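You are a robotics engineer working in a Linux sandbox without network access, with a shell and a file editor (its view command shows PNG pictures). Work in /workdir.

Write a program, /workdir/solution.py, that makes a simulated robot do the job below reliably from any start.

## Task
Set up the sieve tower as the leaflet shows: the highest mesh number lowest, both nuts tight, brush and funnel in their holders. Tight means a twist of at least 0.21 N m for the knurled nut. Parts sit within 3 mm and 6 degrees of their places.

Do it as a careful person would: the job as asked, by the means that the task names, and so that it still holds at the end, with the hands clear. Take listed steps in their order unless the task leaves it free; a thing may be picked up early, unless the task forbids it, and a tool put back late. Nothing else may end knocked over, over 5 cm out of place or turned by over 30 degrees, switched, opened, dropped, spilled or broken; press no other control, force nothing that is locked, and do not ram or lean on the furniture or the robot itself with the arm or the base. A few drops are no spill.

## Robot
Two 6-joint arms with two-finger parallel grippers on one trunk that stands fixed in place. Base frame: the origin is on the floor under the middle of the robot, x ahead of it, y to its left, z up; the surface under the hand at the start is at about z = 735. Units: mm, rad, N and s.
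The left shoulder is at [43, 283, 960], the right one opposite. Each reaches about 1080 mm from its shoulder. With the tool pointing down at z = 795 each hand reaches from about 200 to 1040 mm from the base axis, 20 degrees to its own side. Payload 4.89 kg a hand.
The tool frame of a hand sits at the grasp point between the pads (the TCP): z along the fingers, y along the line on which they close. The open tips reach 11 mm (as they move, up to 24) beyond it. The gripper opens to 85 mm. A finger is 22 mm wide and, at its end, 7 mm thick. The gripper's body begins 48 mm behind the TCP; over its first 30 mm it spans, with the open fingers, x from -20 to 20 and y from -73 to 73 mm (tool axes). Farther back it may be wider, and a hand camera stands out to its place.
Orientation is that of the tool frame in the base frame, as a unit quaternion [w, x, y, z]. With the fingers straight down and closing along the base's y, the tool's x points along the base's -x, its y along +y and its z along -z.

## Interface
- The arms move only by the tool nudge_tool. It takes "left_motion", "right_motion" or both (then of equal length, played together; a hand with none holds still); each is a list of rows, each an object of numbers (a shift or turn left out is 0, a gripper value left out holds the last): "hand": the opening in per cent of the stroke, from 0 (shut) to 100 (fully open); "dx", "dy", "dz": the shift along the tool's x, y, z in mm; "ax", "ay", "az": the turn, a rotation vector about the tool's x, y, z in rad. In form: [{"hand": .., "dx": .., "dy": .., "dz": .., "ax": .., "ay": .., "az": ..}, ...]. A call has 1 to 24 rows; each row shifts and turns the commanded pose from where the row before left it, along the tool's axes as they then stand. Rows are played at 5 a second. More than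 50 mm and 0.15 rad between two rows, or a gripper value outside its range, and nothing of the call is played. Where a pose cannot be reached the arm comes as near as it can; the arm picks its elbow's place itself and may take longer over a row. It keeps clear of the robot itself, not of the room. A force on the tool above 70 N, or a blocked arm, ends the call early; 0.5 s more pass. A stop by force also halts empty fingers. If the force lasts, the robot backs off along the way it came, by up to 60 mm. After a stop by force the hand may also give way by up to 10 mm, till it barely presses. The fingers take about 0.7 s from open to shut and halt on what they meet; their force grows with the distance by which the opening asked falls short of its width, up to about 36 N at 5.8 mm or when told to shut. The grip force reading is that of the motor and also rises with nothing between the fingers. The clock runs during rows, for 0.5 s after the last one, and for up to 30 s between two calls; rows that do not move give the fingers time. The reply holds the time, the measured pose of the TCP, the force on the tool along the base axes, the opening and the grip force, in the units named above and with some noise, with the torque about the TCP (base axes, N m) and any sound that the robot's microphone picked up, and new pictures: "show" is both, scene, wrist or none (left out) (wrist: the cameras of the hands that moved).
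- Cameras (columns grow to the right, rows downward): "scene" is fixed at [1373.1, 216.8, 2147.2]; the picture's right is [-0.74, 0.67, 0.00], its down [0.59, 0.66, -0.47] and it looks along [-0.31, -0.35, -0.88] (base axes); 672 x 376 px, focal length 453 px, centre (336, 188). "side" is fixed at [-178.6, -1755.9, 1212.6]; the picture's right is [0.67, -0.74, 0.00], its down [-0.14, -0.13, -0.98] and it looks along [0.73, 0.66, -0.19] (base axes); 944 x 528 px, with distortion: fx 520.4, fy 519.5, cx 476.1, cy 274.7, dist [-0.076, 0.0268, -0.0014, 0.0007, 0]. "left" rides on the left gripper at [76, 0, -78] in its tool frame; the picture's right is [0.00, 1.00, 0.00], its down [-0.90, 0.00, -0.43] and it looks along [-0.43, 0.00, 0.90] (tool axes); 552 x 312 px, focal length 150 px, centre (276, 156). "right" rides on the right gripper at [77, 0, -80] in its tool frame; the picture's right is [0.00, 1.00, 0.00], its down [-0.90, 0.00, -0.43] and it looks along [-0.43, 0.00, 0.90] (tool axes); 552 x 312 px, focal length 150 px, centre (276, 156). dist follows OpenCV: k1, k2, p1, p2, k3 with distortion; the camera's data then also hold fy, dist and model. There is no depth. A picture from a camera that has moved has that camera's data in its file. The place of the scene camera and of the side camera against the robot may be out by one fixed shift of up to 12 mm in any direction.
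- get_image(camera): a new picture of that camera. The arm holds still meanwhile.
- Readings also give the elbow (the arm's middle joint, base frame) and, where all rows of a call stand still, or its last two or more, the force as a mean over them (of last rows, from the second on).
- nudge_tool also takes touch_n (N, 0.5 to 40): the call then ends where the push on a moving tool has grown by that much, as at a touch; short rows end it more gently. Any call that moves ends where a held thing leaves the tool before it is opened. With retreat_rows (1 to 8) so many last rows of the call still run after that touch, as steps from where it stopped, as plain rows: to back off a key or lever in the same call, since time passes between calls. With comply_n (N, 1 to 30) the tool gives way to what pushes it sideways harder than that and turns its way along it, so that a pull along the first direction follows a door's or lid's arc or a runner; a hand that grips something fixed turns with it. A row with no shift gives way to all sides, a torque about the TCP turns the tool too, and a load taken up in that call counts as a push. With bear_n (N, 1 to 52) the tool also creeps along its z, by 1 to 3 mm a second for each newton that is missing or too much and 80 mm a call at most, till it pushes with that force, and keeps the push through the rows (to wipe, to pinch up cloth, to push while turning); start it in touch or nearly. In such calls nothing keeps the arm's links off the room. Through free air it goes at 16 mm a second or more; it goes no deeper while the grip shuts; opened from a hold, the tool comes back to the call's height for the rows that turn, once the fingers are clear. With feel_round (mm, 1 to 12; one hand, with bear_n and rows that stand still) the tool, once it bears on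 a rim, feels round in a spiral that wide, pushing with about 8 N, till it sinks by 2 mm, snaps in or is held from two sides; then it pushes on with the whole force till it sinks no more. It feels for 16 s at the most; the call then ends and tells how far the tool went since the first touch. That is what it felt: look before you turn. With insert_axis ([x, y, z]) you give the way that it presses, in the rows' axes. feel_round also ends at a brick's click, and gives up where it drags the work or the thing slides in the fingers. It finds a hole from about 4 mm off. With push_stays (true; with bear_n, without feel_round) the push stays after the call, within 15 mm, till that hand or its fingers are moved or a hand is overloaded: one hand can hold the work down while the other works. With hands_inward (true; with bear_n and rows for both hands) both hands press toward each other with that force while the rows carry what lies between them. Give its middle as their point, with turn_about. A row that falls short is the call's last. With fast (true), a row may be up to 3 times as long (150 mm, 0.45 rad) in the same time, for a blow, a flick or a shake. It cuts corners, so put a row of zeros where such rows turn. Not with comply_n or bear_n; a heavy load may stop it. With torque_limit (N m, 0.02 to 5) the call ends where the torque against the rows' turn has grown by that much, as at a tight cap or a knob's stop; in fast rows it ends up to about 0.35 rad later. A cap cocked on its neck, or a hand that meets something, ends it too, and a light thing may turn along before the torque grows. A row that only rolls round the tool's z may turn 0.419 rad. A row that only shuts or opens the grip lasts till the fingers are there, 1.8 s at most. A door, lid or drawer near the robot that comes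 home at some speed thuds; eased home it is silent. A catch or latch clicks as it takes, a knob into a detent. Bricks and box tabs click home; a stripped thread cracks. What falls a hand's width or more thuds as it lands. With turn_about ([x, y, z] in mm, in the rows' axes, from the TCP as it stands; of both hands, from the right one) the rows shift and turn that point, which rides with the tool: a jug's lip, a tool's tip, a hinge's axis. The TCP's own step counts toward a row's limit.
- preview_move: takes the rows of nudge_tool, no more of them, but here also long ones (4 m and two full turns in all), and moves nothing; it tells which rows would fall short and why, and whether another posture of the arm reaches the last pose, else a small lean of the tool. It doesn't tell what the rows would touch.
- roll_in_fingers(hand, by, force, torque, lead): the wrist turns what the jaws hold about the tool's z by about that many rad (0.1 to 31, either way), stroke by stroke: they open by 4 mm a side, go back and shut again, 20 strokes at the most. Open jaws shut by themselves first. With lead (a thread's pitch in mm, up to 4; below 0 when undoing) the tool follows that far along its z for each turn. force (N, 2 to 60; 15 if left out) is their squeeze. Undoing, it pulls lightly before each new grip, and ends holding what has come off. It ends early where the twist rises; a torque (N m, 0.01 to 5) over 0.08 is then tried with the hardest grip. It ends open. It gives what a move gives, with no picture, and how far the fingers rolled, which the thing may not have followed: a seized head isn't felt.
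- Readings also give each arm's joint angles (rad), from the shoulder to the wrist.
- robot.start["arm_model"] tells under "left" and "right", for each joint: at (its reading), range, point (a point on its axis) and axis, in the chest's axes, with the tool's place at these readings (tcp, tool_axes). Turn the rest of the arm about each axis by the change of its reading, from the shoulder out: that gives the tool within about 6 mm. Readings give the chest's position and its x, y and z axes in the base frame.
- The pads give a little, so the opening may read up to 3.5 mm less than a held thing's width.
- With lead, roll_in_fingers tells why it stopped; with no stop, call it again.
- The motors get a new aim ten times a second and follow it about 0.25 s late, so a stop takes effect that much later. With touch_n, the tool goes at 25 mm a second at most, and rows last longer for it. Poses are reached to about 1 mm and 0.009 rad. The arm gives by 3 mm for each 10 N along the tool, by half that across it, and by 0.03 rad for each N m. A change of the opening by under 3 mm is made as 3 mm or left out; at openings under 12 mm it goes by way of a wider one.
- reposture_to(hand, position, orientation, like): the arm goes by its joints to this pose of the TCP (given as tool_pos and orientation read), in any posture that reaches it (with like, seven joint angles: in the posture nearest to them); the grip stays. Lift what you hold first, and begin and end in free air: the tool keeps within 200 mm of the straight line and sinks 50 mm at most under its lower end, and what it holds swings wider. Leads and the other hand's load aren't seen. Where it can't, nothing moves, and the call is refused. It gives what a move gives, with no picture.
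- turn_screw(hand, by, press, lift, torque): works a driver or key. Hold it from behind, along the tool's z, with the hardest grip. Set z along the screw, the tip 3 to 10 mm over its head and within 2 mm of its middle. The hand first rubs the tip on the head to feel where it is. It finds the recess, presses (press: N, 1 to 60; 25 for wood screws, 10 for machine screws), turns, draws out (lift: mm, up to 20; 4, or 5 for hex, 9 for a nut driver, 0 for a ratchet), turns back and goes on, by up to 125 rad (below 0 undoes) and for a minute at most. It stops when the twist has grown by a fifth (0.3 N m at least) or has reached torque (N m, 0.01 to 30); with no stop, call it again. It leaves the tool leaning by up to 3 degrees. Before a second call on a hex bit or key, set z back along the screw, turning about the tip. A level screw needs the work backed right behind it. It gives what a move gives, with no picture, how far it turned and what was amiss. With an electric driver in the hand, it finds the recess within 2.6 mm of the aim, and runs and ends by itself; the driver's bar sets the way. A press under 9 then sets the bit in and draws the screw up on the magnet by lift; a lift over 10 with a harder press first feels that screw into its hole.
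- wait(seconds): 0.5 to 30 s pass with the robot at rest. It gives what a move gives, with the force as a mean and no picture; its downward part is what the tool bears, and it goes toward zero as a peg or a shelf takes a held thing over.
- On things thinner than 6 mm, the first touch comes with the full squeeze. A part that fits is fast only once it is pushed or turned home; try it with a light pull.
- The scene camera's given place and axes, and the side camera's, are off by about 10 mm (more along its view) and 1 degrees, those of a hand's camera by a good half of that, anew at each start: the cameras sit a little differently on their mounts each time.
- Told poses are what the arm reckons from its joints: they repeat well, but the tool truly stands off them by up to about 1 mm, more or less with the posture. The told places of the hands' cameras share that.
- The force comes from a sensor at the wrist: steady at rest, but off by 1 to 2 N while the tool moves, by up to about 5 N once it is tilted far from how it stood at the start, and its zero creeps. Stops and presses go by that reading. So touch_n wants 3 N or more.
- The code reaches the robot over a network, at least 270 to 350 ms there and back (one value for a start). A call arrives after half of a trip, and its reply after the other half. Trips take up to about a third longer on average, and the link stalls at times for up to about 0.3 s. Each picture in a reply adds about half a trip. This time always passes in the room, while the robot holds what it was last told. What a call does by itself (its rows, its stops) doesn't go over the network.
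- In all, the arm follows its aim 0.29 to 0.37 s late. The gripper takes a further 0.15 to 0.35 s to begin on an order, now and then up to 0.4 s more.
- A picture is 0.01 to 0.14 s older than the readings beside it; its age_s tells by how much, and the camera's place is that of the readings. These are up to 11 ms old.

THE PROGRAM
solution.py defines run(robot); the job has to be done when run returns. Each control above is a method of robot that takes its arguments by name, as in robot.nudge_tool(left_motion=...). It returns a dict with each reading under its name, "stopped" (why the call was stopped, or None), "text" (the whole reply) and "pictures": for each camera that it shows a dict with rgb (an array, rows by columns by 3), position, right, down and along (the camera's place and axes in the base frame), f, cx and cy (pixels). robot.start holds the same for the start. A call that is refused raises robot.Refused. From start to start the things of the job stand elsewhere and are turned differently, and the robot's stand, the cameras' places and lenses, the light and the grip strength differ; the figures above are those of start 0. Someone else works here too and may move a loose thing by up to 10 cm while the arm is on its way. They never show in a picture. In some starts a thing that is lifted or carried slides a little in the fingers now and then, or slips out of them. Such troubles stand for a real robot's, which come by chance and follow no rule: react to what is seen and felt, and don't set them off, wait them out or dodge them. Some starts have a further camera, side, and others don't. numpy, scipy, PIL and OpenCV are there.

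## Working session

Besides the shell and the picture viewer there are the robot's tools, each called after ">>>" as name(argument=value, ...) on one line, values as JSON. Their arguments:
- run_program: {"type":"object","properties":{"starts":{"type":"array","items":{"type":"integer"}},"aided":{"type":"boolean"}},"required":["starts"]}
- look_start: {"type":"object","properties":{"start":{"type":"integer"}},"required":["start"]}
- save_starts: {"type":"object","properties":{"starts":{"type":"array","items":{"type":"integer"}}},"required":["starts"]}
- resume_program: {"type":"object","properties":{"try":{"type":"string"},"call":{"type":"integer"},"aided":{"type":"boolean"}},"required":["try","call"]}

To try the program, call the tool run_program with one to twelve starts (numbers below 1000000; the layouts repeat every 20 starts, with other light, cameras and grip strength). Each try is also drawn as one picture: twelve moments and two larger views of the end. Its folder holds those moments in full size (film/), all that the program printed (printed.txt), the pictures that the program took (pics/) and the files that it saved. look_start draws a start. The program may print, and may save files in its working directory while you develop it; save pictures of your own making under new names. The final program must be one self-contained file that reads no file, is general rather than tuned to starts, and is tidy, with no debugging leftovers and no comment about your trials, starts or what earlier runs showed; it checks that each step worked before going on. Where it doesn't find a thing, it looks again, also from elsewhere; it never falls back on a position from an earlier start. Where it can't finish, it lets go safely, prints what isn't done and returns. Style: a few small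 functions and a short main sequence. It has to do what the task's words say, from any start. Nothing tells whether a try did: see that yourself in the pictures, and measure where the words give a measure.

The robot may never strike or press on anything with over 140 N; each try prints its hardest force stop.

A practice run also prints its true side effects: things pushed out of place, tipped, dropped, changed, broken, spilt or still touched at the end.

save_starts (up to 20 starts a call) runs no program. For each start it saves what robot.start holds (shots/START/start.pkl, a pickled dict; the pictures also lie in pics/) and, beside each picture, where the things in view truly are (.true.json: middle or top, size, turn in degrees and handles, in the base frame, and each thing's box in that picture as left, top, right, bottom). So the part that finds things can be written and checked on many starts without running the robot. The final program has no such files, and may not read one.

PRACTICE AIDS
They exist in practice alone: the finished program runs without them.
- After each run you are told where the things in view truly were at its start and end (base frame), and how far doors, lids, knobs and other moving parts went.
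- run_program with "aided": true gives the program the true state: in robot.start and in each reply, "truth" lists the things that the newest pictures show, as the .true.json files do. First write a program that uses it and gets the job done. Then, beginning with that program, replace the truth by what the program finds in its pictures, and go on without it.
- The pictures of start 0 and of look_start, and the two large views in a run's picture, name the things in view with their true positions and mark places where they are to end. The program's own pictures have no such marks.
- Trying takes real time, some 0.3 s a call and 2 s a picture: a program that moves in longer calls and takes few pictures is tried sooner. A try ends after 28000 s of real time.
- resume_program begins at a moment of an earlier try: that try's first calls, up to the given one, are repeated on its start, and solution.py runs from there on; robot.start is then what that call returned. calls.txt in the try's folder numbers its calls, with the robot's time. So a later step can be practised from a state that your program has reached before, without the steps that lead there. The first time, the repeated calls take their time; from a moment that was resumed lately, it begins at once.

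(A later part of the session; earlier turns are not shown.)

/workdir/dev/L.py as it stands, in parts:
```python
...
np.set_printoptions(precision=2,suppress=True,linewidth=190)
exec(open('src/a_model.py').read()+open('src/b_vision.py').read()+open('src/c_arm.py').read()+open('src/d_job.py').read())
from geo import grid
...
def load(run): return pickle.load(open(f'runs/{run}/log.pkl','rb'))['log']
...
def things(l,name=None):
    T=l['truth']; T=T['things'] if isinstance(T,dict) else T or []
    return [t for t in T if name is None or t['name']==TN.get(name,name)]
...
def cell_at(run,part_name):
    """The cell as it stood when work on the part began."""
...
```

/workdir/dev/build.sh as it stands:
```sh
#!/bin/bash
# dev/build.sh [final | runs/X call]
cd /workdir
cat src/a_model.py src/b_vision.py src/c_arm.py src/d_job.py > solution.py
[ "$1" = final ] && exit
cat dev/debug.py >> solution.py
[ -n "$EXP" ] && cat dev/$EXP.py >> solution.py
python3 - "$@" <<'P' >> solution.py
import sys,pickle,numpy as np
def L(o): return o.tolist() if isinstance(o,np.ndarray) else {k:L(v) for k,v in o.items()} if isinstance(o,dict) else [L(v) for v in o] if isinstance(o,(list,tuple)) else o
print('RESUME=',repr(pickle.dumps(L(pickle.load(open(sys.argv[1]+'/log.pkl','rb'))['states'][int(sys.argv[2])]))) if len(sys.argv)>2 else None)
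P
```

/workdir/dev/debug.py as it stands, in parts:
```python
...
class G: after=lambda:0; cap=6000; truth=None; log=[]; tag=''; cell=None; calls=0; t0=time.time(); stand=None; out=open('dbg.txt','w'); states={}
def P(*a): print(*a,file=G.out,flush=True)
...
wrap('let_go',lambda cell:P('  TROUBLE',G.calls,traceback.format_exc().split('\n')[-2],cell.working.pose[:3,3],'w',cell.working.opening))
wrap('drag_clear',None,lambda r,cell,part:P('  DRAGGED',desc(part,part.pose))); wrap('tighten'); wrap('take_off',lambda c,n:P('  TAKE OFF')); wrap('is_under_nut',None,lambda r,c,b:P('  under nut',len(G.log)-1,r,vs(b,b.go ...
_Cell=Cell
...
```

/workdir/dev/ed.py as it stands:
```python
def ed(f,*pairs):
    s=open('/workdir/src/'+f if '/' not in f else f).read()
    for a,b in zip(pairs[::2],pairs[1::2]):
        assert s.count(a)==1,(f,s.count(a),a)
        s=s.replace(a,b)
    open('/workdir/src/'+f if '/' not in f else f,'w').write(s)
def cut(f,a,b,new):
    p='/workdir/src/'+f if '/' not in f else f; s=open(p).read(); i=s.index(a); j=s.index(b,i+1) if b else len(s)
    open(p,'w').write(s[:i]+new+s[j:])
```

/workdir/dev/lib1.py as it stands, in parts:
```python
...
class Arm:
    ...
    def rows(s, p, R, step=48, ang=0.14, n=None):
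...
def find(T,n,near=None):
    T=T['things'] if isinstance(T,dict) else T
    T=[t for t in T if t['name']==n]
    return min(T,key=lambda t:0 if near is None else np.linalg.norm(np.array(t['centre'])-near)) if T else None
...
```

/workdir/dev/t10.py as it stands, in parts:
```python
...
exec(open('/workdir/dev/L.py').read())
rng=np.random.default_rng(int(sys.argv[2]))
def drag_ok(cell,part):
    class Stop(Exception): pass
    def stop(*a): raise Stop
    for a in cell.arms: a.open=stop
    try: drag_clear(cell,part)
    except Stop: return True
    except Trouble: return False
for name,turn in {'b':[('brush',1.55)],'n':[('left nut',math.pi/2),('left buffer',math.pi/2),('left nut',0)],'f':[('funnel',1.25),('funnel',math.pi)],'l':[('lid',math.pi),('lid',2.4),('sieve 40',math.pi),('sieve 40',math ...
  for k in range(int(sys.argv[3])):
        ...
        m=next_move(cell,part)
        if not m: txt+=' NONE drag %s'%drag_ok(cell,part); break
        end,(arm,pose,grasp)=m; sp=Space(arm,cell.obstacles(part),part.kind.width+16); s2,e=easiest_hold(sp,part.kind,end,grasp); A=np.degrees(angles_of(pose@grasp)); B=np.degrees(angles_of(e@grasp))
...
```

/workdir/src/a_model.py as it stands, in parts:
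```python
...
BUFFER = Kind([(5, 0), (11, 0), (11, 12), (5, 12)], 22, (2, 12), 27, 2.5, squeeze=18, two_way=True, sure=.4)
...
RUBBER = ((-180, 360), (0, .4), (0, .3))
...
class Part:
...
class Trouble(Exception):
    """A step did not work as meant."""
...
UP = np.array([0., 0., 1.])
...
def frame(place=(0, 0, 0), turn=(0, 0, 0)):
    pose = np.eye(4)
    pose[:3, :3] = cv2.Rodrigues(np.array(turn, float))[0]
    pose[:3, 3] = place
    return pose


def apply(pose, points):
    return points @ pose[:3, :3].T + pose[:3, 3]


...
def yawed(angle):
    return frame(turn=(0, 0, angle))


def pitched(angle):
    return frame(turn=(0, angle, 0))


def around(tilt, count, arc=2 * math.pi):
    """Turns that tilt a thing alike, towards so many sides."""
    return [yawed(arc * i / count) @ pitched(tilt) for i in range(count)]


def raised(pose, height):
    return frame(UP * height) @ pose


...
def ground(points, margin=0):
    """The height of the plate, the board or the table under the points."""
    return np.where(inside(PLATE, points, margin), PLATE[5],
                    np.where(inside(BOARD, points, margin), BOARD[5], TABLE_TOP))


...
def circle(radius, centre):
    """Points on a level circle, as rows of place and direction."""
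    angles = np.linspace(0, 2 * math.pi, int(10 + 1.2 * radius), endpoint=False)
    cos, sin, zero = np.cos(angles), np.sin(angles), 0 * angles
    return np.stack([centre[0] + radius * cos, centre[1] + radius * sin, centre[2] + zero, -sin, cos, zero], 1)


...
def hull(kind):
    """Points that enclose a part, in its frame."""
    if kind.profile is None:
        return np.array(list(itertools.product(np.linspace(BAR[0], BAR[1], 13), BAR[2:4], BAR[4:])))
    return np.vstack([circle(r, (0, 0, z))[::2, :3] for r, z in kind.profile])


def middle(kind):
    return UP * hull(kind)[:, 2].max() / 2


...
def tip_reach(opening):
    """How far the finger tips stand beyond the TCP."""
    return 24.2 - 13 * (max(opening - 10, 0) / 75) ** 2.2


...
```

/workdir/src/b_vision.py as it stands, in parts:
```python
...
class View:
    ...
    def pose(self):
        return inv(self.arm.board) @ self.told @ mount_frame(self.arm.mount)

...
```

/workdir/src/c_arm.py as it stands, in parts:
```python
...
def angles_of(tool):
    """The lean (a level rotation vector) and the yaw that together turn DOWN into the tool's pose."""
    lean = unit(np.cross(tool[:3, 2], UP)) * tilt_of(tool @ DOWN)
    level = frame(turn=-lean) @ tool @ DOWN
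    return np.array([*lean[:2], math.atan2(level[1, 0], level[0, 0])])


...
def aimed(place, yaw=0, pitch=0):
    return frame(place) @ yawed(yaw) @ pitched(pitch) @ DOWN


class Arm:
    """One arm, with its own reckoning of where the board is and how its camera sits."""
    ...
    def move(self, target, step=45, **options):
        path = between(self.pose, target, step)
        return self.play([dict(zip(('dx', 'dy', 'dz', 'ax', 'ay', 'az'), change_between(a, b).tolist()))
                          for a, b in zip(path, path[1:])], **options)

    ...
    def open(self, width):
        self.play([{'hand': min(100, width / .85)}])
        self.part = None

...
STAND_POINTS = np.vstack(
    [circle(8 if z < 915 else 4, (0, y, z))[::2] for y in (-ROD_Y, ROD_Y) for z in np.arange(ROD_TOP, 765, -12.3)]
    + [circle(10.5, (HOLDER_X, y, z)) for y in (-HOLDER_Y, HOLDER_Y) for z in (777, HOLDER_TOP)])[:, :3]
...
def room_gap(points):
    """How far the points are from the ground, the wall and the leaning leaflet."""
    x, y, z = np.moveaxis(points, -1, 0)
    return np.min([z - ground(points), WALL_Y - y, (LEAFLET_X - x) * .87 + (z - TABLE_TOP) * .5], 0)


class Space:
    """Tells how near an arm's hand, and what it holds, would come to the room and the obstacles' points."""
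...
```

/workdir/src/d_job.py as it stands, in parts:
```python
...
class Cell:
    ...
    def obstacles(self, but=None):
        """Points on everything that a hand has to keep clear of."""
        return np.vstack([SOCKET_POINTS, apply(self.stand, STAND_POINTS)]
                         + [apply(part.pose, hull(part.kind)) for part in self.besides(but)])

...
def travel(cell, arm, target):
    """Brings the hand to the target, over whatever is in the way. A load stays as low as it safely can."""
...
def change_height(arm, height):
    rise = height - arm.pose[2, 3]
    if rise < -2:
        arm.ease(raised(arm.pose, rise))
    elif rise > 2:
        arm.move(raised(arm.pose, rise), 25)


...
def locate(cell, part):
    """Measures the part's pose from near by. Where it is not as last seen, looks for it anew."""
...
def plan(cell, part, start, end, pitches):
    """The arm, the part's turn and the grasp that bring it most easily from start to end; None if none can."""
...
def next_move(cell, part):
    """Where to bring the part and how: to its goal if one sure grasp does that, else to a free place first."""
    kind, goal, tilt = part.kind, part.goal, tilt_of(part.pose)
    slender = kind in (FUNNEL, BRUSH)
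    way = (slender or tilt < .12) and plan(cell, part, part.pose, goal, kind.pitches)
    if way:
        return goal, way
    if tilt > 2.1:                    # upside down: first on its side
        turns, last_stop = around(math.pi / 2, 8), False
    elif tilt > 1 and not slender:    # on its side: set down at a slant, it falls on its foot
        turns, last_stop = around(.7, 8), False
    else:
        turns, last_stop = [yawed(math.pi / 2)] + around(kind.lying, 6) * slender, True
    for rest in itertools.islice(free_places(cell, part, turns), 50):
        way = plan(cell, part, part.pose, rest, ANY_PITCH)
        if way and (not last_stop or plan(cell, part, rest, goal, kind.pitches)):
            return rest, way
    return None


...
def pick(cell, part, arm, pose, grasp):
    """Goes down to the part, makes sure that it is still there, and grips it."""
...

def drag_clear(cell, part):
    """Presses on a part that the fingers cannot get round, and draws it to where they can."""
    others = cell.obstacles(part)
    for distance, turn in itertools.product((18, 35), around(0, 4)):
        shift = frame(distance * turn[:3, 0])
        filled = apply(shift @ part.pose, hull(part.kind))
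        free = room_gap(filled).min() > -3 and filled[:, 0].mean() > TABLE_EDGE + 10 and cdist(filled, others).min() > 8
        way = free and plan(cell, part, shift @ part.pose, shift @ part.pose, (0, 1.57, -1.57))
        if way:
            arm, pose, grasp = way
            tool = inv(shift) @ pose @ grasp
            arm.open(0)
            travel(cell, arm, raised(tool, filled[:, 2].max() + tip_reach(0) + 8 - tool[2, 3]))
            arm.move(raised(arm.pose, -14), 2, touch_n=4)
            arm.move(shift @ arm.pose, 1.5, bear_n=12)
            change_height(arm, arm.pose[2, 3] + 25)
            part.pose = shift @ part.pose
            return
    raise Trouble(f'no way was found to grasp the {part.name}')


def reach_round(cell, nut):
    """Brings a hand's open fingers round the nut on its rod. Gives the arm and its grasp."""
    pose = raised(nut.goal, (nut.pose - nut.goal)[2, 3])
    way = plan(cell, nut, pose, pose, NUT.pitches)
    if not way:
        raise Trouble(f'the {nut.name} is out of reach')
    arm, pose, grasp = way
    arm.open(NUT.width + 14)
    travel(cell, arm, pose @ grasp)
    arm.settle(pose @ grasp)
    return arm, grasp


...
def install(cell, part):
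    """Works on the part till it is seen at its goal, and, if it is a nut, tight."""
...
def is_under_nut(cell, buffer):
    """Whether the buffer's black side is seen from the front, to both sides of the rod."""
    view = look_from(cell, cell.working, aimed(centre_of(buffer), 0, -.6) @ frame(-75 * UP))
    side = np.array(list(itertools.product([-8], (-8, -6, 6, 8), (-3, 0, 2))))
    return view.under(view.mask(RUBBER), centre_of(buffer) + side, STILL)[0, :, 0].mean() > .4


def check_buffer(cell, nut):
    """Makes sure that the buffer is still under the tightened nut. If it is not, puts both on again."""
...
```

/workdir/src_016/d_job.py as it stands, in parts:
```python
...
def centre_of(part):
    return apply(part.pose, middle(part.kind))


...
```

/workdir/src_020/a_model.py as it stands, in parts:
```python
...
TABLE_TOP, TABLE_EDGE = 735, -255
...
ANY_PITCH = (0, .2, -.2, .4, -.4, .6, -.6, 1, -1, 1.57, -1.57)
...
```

```bash
cd /workdir; python3 - <<'E'
import glob,re
for f in sorted(glob.glob('runs/01[68]*/dbg.txt')+glob.glob('runs/020*/dbg.txt')):
    Ls=[re.sub(' +',' ',l.strip()) for l in open(f)]; part=None
    for i,l in enumerate(Ls):
        if l.startswith('=='): part=l[3:].split(' call')[0]; pick=''
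        if l.startswith('located'): pick=l[l.find(']')+1:l.find('tilt')]
        if 'TROUBLE' in l and ('left the tool' in l or 'slipped' in l) and 'FORCED' not in Ls[i-1]:
            nx=next((m for m in Ls[i:] if m.startswith('located')),'')
            print(f[5:16],part,'from',pick,'| at',l[l.rfind('['):],'| then',nx[nx.find(']')+1:nx.find('like')])
E
export OMP_NUM_THREADS=1; cat > /tmp/a.py <<'E'
exec(open('/workdir/dev/L.py').read())
L=load('020_start42'); l=L[-1]; print([(apply(inv(l['stand']),np.array(t['centre'])),t['tilt'],t['yaw']) for t in things(l,'left buffer')])
E
python3 /tmp/a.py
```

```text
016_start0/ sieve 100 from  left [ -5.6 375.4 757. ]  | at [-63.6 197.9 818.1] w 1.6 | then  left [-37.1 276.4 757. ] tilt 0 
016_start0/ right nut from  right [-125.4 -362.8 753.5]  | at [ -54.1 -195.2 935.2] w 0.0 | then  right [ -54.7 -195.1 753.5] tilt 0 
016_start13 right nut from  right [ 0.4 -70. 940.5]  | at [ -1.2 -69.1 997.5] w 0.0 | then 
016_start14 right buffer from  right [-114.9 -363.5 753. ]  | at [ -45.3 -185.5 815.4] w 15.1 | then  right [ -50.4 -203. 753. ] tilt 0 
016_start14 left nut from  right [-211.1 -208.6 747.1]  | at [-179.2 -104. 826. ] w 0.0 | then  right [-167.4 -132.7 753.5] tilt 0 
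016_start14 left nut from  left [ -0.5 70.3 940.1]  | at [ 0.5 73.9 997.1] w 0.0 | then 
018_start27 left nut from  left [ 0.4 71.1 941.7]  | at [ 12.2 71.8 1022.4] w 0.0 | then  left [-54.9 93.3 769.5] tilt 0 
018_start29 sieve 200 from  left [ 70.7 243.8 757. ]  | at [ 60.2 205.6 884. ] w 6.9 | then  left [ 61. 205.4 757. ] tilt 0 
018_start29 sieve 80 from  left [-139.2 379.8 757. ]  | at [-71.1 194.1 995.7] w 2.4 | then  left [-84.7 237.6 757. ] tilt 0 
018_start29 left nut from  right [ 41. -206. 753.5]  | at [ 41.5 -206. 857.5] w 0.0 | then  right [ 39.1 -205. 753.5] tilt 0 
018_start29 left nut from  right [ 39.1 -205. 753.5]  | at [ 38.7 -205.4 845.8] w 0.0 | then  right [ 39. -205.3 753.5] tilt 0 
018_start31 left buffer from  right [-138.7 0.3 753. ]  | at [-118.1 10.9 876.6] w 15.4 | then  left [-118.2 11.8 753. ] tilt 0 
018_start34 right buffer from  right [-115. -363.6 753. ]  | at [ -32.7 -153.6 906.3] w 15.5 | then  right [ -33.9 -156.6 753. ] tilt 0 
018_start34 left nut from  right [-140.4 0.7 753.5]  | at [-118.5 11.1 846.7] w 0.0 | then  left [-118.5 8.6 753.5] tilt 0 
018_start35 left nut from  right [ 88.8 -324.3 753.5]  | at [ 72.8 -252.2 816.7] w 0.0 | then  right [ 76.9 -275.2 753.5] tilt 0 
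020_start44 left buffer from  right [-147.8 -342.8 753. ]  | at [ -81.9 -159.4 815.2] w 14.4 | then  right [ -81.1 -159.6 753. ] tilt 0 
020_start59 catch pan from  right [-170.8 -44.8 759.5]  | at [-119. -31.1 849.8] w 43.6 | then  right [-125.6 -32.1 759.5] tilt 0 
[(array([  0.71, -69.1 , 928.48]), 0, 113.0), (array([ 17.5 ,  80.92, 768.48]), 0, -81.0)]
```

```bash
cd /workdir; python3 - <<'E'
exec(open('/workdir/dev/ed.py').read())
cut('d_job.py','def drag_clear','def reach_round','''def clear_shifts(cell, part):
    """The level shifts that would bring the part, past nothing else, to where it can be grasped."""
    others, body = cell.obstacles(part), apply(part.pose, hull(part.kind))
    margin = min(cdist(body, others).min() - 1, 6)
    for distance, turn in itertools.product((18, 35, 55), around(0, 8)):
        shift = distance * turn[:3, 0]
        swept, moved = np.vstack([body + shift * share for share in (.25, .5, .75, 1)]), frame(shift) @ part.pose
        if (room_gap(swept).min() > min(room_gap(body).min(), 0) - 3 and cdist(swept, others).min() > margin
                and (body + shift)[:, 0].mean() > TABLE_EDGE + 10 and plan(cell, part, moved, moved, ANY_PITCH)):
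            yield frame(shift)


def drag_clear(cell, part):
    """Presses on a part that the fingers cannot get round, and draws it to where they can."""
    top = *centre_of(part)[:2], apply(part.pose, hull(part.kind))[:, 2].max()
    tools = [aimed(top, yaw, pitch) @ frame((11 * np.sign(pitch), 0, -tip_reach(0)))      # the tips' lowest edge on it
             for yaw, pitch in itertools.product(np.arange(-2, 2.1, .4), (0, -.35, .35, -.7, .7, -1.1, 1.1))]
    spaces = [Space(arm, cell.obstacles(part), 0) for arm in cell.arms]
    for shift in clear_shifts(cell, part):
        strain, arm, tool = min(((space.strain(tool) + space.strain(shift @ tool), space.arm, tool)
                                 for space in spaces for tool in tools), key=lambda option: option[0])
        if strain < math.inf:
            arm.open(0)
            travel(cell, arm, raised(tool, 8))
            arm.move(raised(arm.pose, -14), 2, touch_n=4)
            arm.move(raised(arm.pose, -2.5), 1.5)
            arm.move(shift @ raised(arm.pose, -2), 1.5)
            change_height(arm, arm.pose[2, 3] + 25)
            part.pose = shift @ part.pose
            return
    raise Trouble(f'no way was found to grasp the {part.name}')


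''')
ed('d_job.py',"""    if way:
        return goal, way
""","""    if way:
        return goal, way
    if not plan(cell, part, part.pose, part.pose, ANY_PITCH):
        return None
""")
E
export OMP_NUM_THREADS=1; (timeout 550 python3 dev/t10.py b 1 16 > /tmp/b.txt 2>&1 &  timeout 550 python3 dev/t10.py n 1 16 > /tmp/n.txt 2>&1; wait); cat /tmp/b.txt /tmp/n.txt | grep -v GOAL | sed 's/  */ /g'; wc -l /tmp/n.txt
```

```text
brush [-87. -75.] axis [-0.1 1. 0. ] NONE drag True 5s
brush [ -7. -339.] axis [1. 0.2 0. ] NONE drag True 2s
brush [ 34. -309.] axis [-0.2 1. 0. ] NONE drag True 3s
brush [ 3. -298.] axis [ 1. -0.2 0. ] NONE drag False 17s
brush [-89. -2.] axis [-0.1 1. 0. ] NONE drag True 5s
left nut [ 60. -112.] axis [-1. 0.3 0. ] NONE drag True 8s
left nut [-135. -59.] axis [ 1. -0.2 0. ] NONE drag True 42s
left nut [-20. -56.] axis [1. 0. 0.] NONE drag False 5s
left nut [-70. -26.] axis [1. 0. 0.] NONE drag True 8s
left nut [ 69. -64.] axis [-0. 1. 0.] NONE drag True 3s
left nut [-28. 41.] axis [-1. 0.3 0. ] NONE drag True 6s
left nut [ -2. 118.] axis [ 0.2 -1. 0. ] NONE drag True 10s
left buffer [ 33. -51.] axis [ 0.1 -1. 0. ] NONE drag False 29s
left buffer [-11. -48.] axis [-0.8 0.6 0. ] NONE drag False 7s
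left buffer [-35. -30.] axis [-1. -0. 0.] NONE drag True 7s
left buffer [-94. -18.] axis [-0.4 -0.9 0. ] NONE drag True 9s
left buffer [-93. -7.] axis [0.9 0.5 0. ] NONE drag True 8s
left buffer [ -89. -102.] axis [ 1. -0.2 0. ] NONE drag True 9s
left buffer [-95. 77.] axis [ 0.2 -1. 0. ] NONE drag True 6s
left nut [ 30. -80.] axis [0. 0. 1.] NONE drag True 25s
left nut [ 20. -48.] axis [0. 0. 1.] NONE drag False 8s
left nut [-20. 75.] axis [0. 0. 1.] NONE drag False 44s
48 /tmp/n.txt
```

```bash
cd /workdir; export OMP_NUM_THREADS=1; cat > /tmp/a.py <<'E'
exec(open('/workdir/dev/t10.py').read().split('for name,turn')[0].replace('int(sys.argv[2])','0'))
cell,nut=cell_at('020_start42','left nut'); part=cell.parts[11]; part.placed=False
for xy in ((17.5,80.9),(22,70),(15,55),(0,91),(-17,82),(-22,68),(-15,55),(30,85),(-30,85),(5,105)):
    part.pose=frame((*xy,763 if xy[1]<100 else 747)); t=time.time(); m=next_move(cell,part)
    print(xy,'NONE drag %s'%drag_ok(cell,part) if not m else (m[1][0].name,np.degrees(angles_of(m[1][1]@m[1][2])),m[0][:3,3]),'%.0fs'%(time.time()-t),flush=True)
E
python3 /tmp/a.py; ls runs/020_start42/ runs/020_start42/film; grep -n "roll" runs/020_start42/calls.txt | cut -c1-200; sed -n '/== left buffer/,/== funnel/p' runs/020_start42/dbg.txt | sed 's/  */ /g' | cut -c1-170
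```

```text
(17.5, 80.9) ('left', array([ -29.77,   17.19, -120.  ]), array([-140.,    0.,  747.])) 5s
(22, 70) NONE drag True 9s
(15, 55) NONE drag False 37s
(0, 91) ('left', array([-33.21,  -8.9 , -75.  ]), array([-140.,    0.,  747.])) 6s
(-17, 82) ('left', array([-29.77, -17.19, -60.  ]), array([-140.,    0.,  747.])) 6s
(-22, 68) NONE drag True 6s
(-15, 55) NONE drag False 21s
(30, 85) ('left', array([ -29.77,   17.19, -120.  ]), array([-140.,    0.,  747.])) 7s
(-30, 85) NONE drag True 10s
(5, 105) ('left', array([-34.38,   0.  , -90.  ]), array([-140.,    0.,  747.])) 3s
runs/020_start42/:
calls.txt
dbg.txt
film
film.png
log.pkl
pics
printed.txt
solution.py

runs/020_start42/film:
00_0s.png
01_50s.png
02_110s.png
03_240s.png
04_373s.png
05_572s.png
06_826s.png
07_1020s.png
08_1256s.png
09_1634s.png
10_2122s.png
11_2545s.png
807:807 1711.2 s roll_in_fingers
808:808 1774.2 s roll_in_fingers
809:809 1810.7 s roll_in_fingers
877:877 2010.8 s roll_in_fingers
878:878 2073.8 s roll_in_fingers
879:879 2108.6 s roll_in_fingers
996:996 2363.0 s roll_in_fingers
998:998 2376.3 s roll_in_fingers
1000:1000 2389.9 s roll_in_fingers
1002:1002 2402.9 s roll_in_fingers
1004:1004 2429.7 s roll_in_fingers
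1006:1006 2447.9 s roll_in_fingers
1025:1025 2483.9 s roll_in_fingers
1027:1027 2500.8 s roll_in_fingers
1029:1029 2514.1 s roll_in_fingers
1031:1031 2527.2 s roll_in_fingers
1033:1033 2540.7 s roll_in_fingers
== left buffer call 667 clock 1351 real 2137
 located [93, 94] right [ 39.1 -286.8 753. ] tilt 0 like 0.84 ex 0.74 err [ 0.2 -0. 0.7] truetilt 0 
 plan right to [-140. 0. 747.] angles [-0.1 34.4 0.2]
 picked 95 w 18.4 shift [0. 0.8 0. ] err [0.2 0.8 0.7] truetilt 0
 located [96, 97] right [-139.5 0.8 753. ] tilt 0 like 0.81 ex 0.76 err [-0.1 -0.2 0.7] truetilt 0 
 plan left to [ 0. 70. 923.] angles [ 0. -0. 0.2]
 picked 98 w 19.1 shift [0. 0. 0.] err [-1.1 -0.9 0.5] truetilt 0
 hold 99 w 19.1 change [0. 0. 0. 0. 0. 0.] err [-0.7 0. 0.4] truetilt 0 angles [-0.1 -0.2 90. ]
 seated touches 1 [0.] [0.2 0.4 0. ] F [-0.1, -1.8, 0.4]
 located [100, 101] left [ 0.8 69.8 929.2] tilt 0 like 0.72 ex 0.72 err [ 0.3 -1.1 0.7] truetilt 0 GOAL
== right nut call 753 clock 1537 real 2390
 located [102, 103] right [-153.7 -348. 753.5] tilt 0 like 0.88 ex 0.77 err [ 0.3 -0. 1.2] truetilt 0 
 plan right to [ 0. -70. 935.] angles [-0. -0. 0.5]
 picked 104 w 25.9 shift [ 0.1 0.6 -0. ] err [0.4 0.6 1.2] truetilt 0
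 hold 105 w 25.9 change [0. 0. 0. 0. 0. 0.] err [-0.1 0.3 1. ] truetilt 1 angles [ 0.2 -0.1 0.2]
 seated touches 1 [7.9] [-0.3 -0.1 7.9] F [0.2, 0.2, 0.7]
 located [106, 107] right [ -0.4 -69.9 948.4] tilt 0 like 0.75 ex 0.75 err [-0. -0.1 0.1] truetilt 0 
 roll [476.2, -21.9, 966.6] ['clock: 1711.2', 'fingers rolled: 17.802', 'strokes: 7']
 roll [476.3, -22.4, 963.5] ['clock: 1774.2', 'fingers rolled: 15.708', 'strokes: 6']
 roll [476.4, -22.1, 962.9] ['clock: 1810.7', 'fingers rolled: 4.224', 'strokes: 4', 'stopped: the twist at the wrist rose to the torque asked for']
 located [108, 109] right [ -0.2 -69.8 940.9] tilt 0 like 0.68 ex 0.70 err [ 0.1 0. -0.4] truetilt 0 GOAL
== left nut call 816 clock 1824 real 3314
 located [110, 111] right [ 27.5 -389.2 753.5] tilt 0 like 0.85 ex 0.72 err [ 0.5 -0.4 1.2] truetilt 0 
 plan right to [ 0. 70. 935.] angles [ -0. -0. -14.6]
 picked 112 w 27.7 shift [-0.3 0.3 -0. ] err [ 0.2 -0.1 1.2] truetilt 0
 hold 113 w 27.7 change [0. 0. 0. 0. 0. 0.] err [ 0.6 -0.4 0.5] truetilt 0 angles [-0. -0.2 -0.3]
 seated touches 1 [8.3] [ 0.1 -0. 8.3] F [0.2, 0.4, -0.3]
 located [114, 115] left [ 0.3 70.1 948.3] tilt 0 like 0.77 ex 0.76 err [-0.2 -0.8 -0.2] truetilt 0 
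 roll [475.5, 117.9, 966.6] ['clock: 2010.8', 'fingers rolled: 18.675', 'strokes: 7']
 roll [475.1, 117.6, 962.2] ['clock: 2073.8', 'heard: thud', 'fingers rolled: 15.708', 'strokes: 6']
 SOUND 878 ['heard: thud']
 roll [475.5, 117.8, 962.1] ['clock: 2108.6', 'fingers rolled: 3.543', 'strokes: 4', 'stopped: the twist at the wrist rose to the torque asked for']
 located [116, 117] left [ 0.3 70.4 940.6] tilt 0 like 0.71 ex 0.72 err [-0.2 -0.5 -0.9] truetilt 0 GOAL
== funnel call 886 clock 2122 real 4207
```

```bash
cd /workdir; export OMP_NUM_THREADS=1; python3 - <<'E'
import json,glob
K={}
for s in range(20):
    for f in glob.glob(f'shots/{s}/**/*.true.json',recursive=True):
        T=json.load(open(f)); T=T['things'] if isinstance(T,dict) else T
        for t in T:
            if t['name']=='catch pan': K[s]=tuple(int(x) for x in t['centre'][:2])
print(K)
open('dev/keys.py','w').write(f'''
KEYS={K}
def which():
    T=[t for l in G.log[:27] for t in (l['truth']['things'] if isinstance(l['truth'],dict) else l['truth']) if t['name']=='catch pan']
    return min(KEYS,key=lambda k:norm(np.subtract(KEYS[k],T[0]['centre'][:2])))
''')
E
cat dev/keys.py > dev/exp4.py; cat >> dev/exp4.py <<'E'
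G.cap=4200; G.err=0; G.left=None; G.drops=0
_prepare=prepare; _seat4=seat; _tighten=tighten; _put=put; _play=Arm.play
class Done(Exception): pass
def seat(arm,kind,tool):
    a=np.random.default_rng(G.calls).uniform(0,6.28); e=G.err*np.array([math.cos(a),math.sin(a),0])
    if G.err: P('  INJECT',e)
    _seat4(arm,kind,frame(e)@tool)
def tighten(cell,nut):
    if G.skip: raise Done
    _tighten(cell,nut)
def put(cell,arm,ends):
    if G.drops: G.drops-=1; G.left=int(np.random.default_rng(G.calls).integers(4,12))
    try: return _put(cell,arm,ends)
    finally: G.left=None
def play(s,rows,**k):
    if G.left is not None and len(rows)>G.left:
        n,G.left=G.left,None; rows=[dict(r) for r in rows[:n+2]]; rows[max(n-2,0)]['hand']=min(100,(s.opening+14)/.85)
        _play(s,rows); _play(s,[{'hand':0}]); P('  FORCED DROP',s.pose[:3,3]); raise Trouble('the held thing left the tool')
    if G.left is not None: G.left-=len(rows)
    return _play(s,rows,**k)
Arm.play=play
def prepare(cell):
    _prepare(cell); N={p.name:p for p in cell.parts}; s=which(); P('  LAYOUT',s); G.skip=True
    def do(*names,err=0,drops=0):
        for n in names:
            G.err,G.drops=err,drops
            try: install(cell,N[n])
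            except Done: N[n].placed=True
            except Trouble as t: P('  GAVE UP',t)
            if 'nut' in n and N['clamp bar'].placed: is_under_nut(cell,N[n.replace('nut','buffer')]) if N[n.replace('nut','buffer')].placed else is_under_nut(cell,Part('right buffer',BUFFER,RUBBER,N[n.replace('nut','buffer')].goal,N[n.replace('nut','buffer')].goal))
        G.err=G.drops=0
    def lay(n,*poses):
        p=N[n]; G.part=n; P('== lay',n); locate(cell,p)
        for pose in poses:
            way=plan(cell,p,p.pose,pose,ANY_PITCH)
            if way: pick(cell,p,*way); put(cell,way[0],[pose]); return
        P('  CANNOT LAY')
    def lying(n,xy,yaw):
        k=N[n].kind; pose=frame((*xy,0))@yawed(yaw)@pitched(k.lying)@frame(-middle(k)); f=apply(pose,hull(k)); return raised(pose,ground(f).max()-f[:,2].min()+1)
    def tower():
        pts=np.vstack([circle(29.5,(0,0,z))[::2,:3] for z in range(765,905,15)]); globals()['STAND_POINTS']=np.vstack([STAND_POINTS,pts])
    if s==0:
        do('clamp bar'); G.skip=False; b=N['right buffer']; install(cell,N['right nut']); real=b.pose; b.pose,b.placed=b.goal,True; check_buffer(cell,N['right nut']); is_under_nut(cell,b)
    if s==7: do('clamp bar','left buffer','right nut','left nut')
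    if s==16: do('clamp bar'); do('right buffer','left buffer','right nut','left nut',err=1.5)
    if s==4: do('brush',drops=2); do('funnel',drops=1)
    if s==5: lay('brush',*[lying('brush',(-90,y),a) for y in (0,-30) for a in (1.57,-1.57)]); tower(); do('brush')
    if s==2:
        lay('right buffer',frame((23,-70,763)),frame((25,-75,763))); lay('right nut',frame((-26,72,763)),frame((30,80,763))); do('clamp bar'); tower(); do('right buffer','right nut')
    if s==13: do('clamp bar'); do('right buffer','left buffer','right nut',err=1.1)
    if s==6: do('catch pan','sieve 325','sieve 200','sieve 150',err=1.5); do('brush',drops=1)
    if s==12: lay('right nut',*[lying('right nut',(-92,y),a) for y in (-20,-50) for a in (0,3.14)]); lay('right buffer',*[lying('right buffer',(-66,y),a) for y in (-20,0) for a in (0,3.14)]); tower(); do('right buffer','right nut')
    raise Trouble('experiment over')
E
EXP=exp4 dev/build.sh; python3 dev/smoke.py 018_start37 33 | tail -5; cat /tmp/smoke/dbg.txt | tail -8; dev/build.sh;  python3 dev/smoke.py 018_start37 36 | tail -5; cat /tmp/smoke/dbg.txt | tail -12
```

```text
{0: (591, 222), 1: (552, 169), 2: (307, 121), 3: (437, 276), 4: (399, 215), 5: (454, 208), 6: (478, 259), 7: (296, 266), 8: (443, 225), 9: (450, 175), 10: (436, 184), 11: (652, 118), 12: (588, 170), 13: (377, 237), 14: (466, 199), 15: (348, 37), 16: (367, 189), 17: (394, -22), 18: (447, 18), 19: (455, 3)}
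Stopped: experiment over
Not done: catch pan, sieve 325, sieve 200, sieve 150, sieve 100, sieve 80, sieve 60, sieve 40, lid, clamp bar, right buffer, left buffer, right nut, left nut, funnel, brush
  search right buffer [-144.1 -390.4  753. ] tilt 0 0.77
  search left buffer [-213.9 -220.8  744.6] tilt 90 0.62
  search right nut [-106.  -347.5  753.5] tilt 0 0.86
  search left nut [  51.4 -299.3  753.5] tilt 0 0.70
  search funnel [  77.7 -150.8  780. ] tilt 0 0.55
  search brush [   3.9 -305.1  794.8] tilt 0 0.62
  LAYOUT 17
END calls 106 clock 0 real 132 pics 27 undone ['catch pan', 'sieve 325', 'sieve 200', 'sieve 150', 'sieve 100', 'sieve 80', 'sieve 60', 'sieve 40', 'lid', 'clamp bar', 'right buffer', 'left buffer', 'right nut', 'left nut', 'funnel', 'brush']
reached picture 36
  located [27, 28] right [-132.   -70.2  759.5] tilt 0 like 0.79 ex 0.74 err [-0.2  0.2  0.4] truetilt 0 
  plan right to [  0.    0.  763.5] angles [-0.  -0.  44.3]
  picked 29 w 58.5 shift [-0.3  0.1 -0. ] err [-0.5  0.3  0.4] truetilt 0
  hold 30 w 58.5 change [0. 0. 0. 0. 0. 0.] err [-0.3 -1.5 -0.1] truetilt 1 angles [-0. -0. 45.]
  seated touches 2 [15. -5.] [ 0. -0. -5.] F [0.0, 0.0, 0.0]
  located [31, 32] right [  0.3   0.4 776.4] tilt 1 like 0.74 ex 0.74 err [ 0.  -0.1  0.3] truetilt 0 GOAL
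== sieve 325 call 144 clock 0 real 143
  located [33, 34] left [-60.2 225.9 757. ] tilt 0 like 0.89 ex 0.62 err [ 0.4 -0.7  0.1] truetilt 0 
  plan left to [  0.    0.  783.5] angles [-0.  -0.  -1.2]
  picked 35 w 58.5 shift [-0.8  0.4 -0. ] err [-0.4 -0.3  0.1] truetilt 0
  hold 36 w 58.5 change [0. 0. 0. 0. 0. 0.] err [-0.2 -0.5  0.6] truetilt 0 angles [-0. -0. 45.]
  seated touches 2 [14. -5.] [ 0. -0. -5.] F [0.0, 0.0, 0.0]
```

```bash
cd /workdir; sed -i "s/wrap('tighten'); wrap('take_off'/wrap('change_height'); wrap('tighten'); wrap('take_off'/" dev/debug.py; EXP=exp4 dev/build.sh; python3 -c "import ast;ast.parse(open('solution.py').read())"; cp -r src src_021
```

```text
(no output)
```

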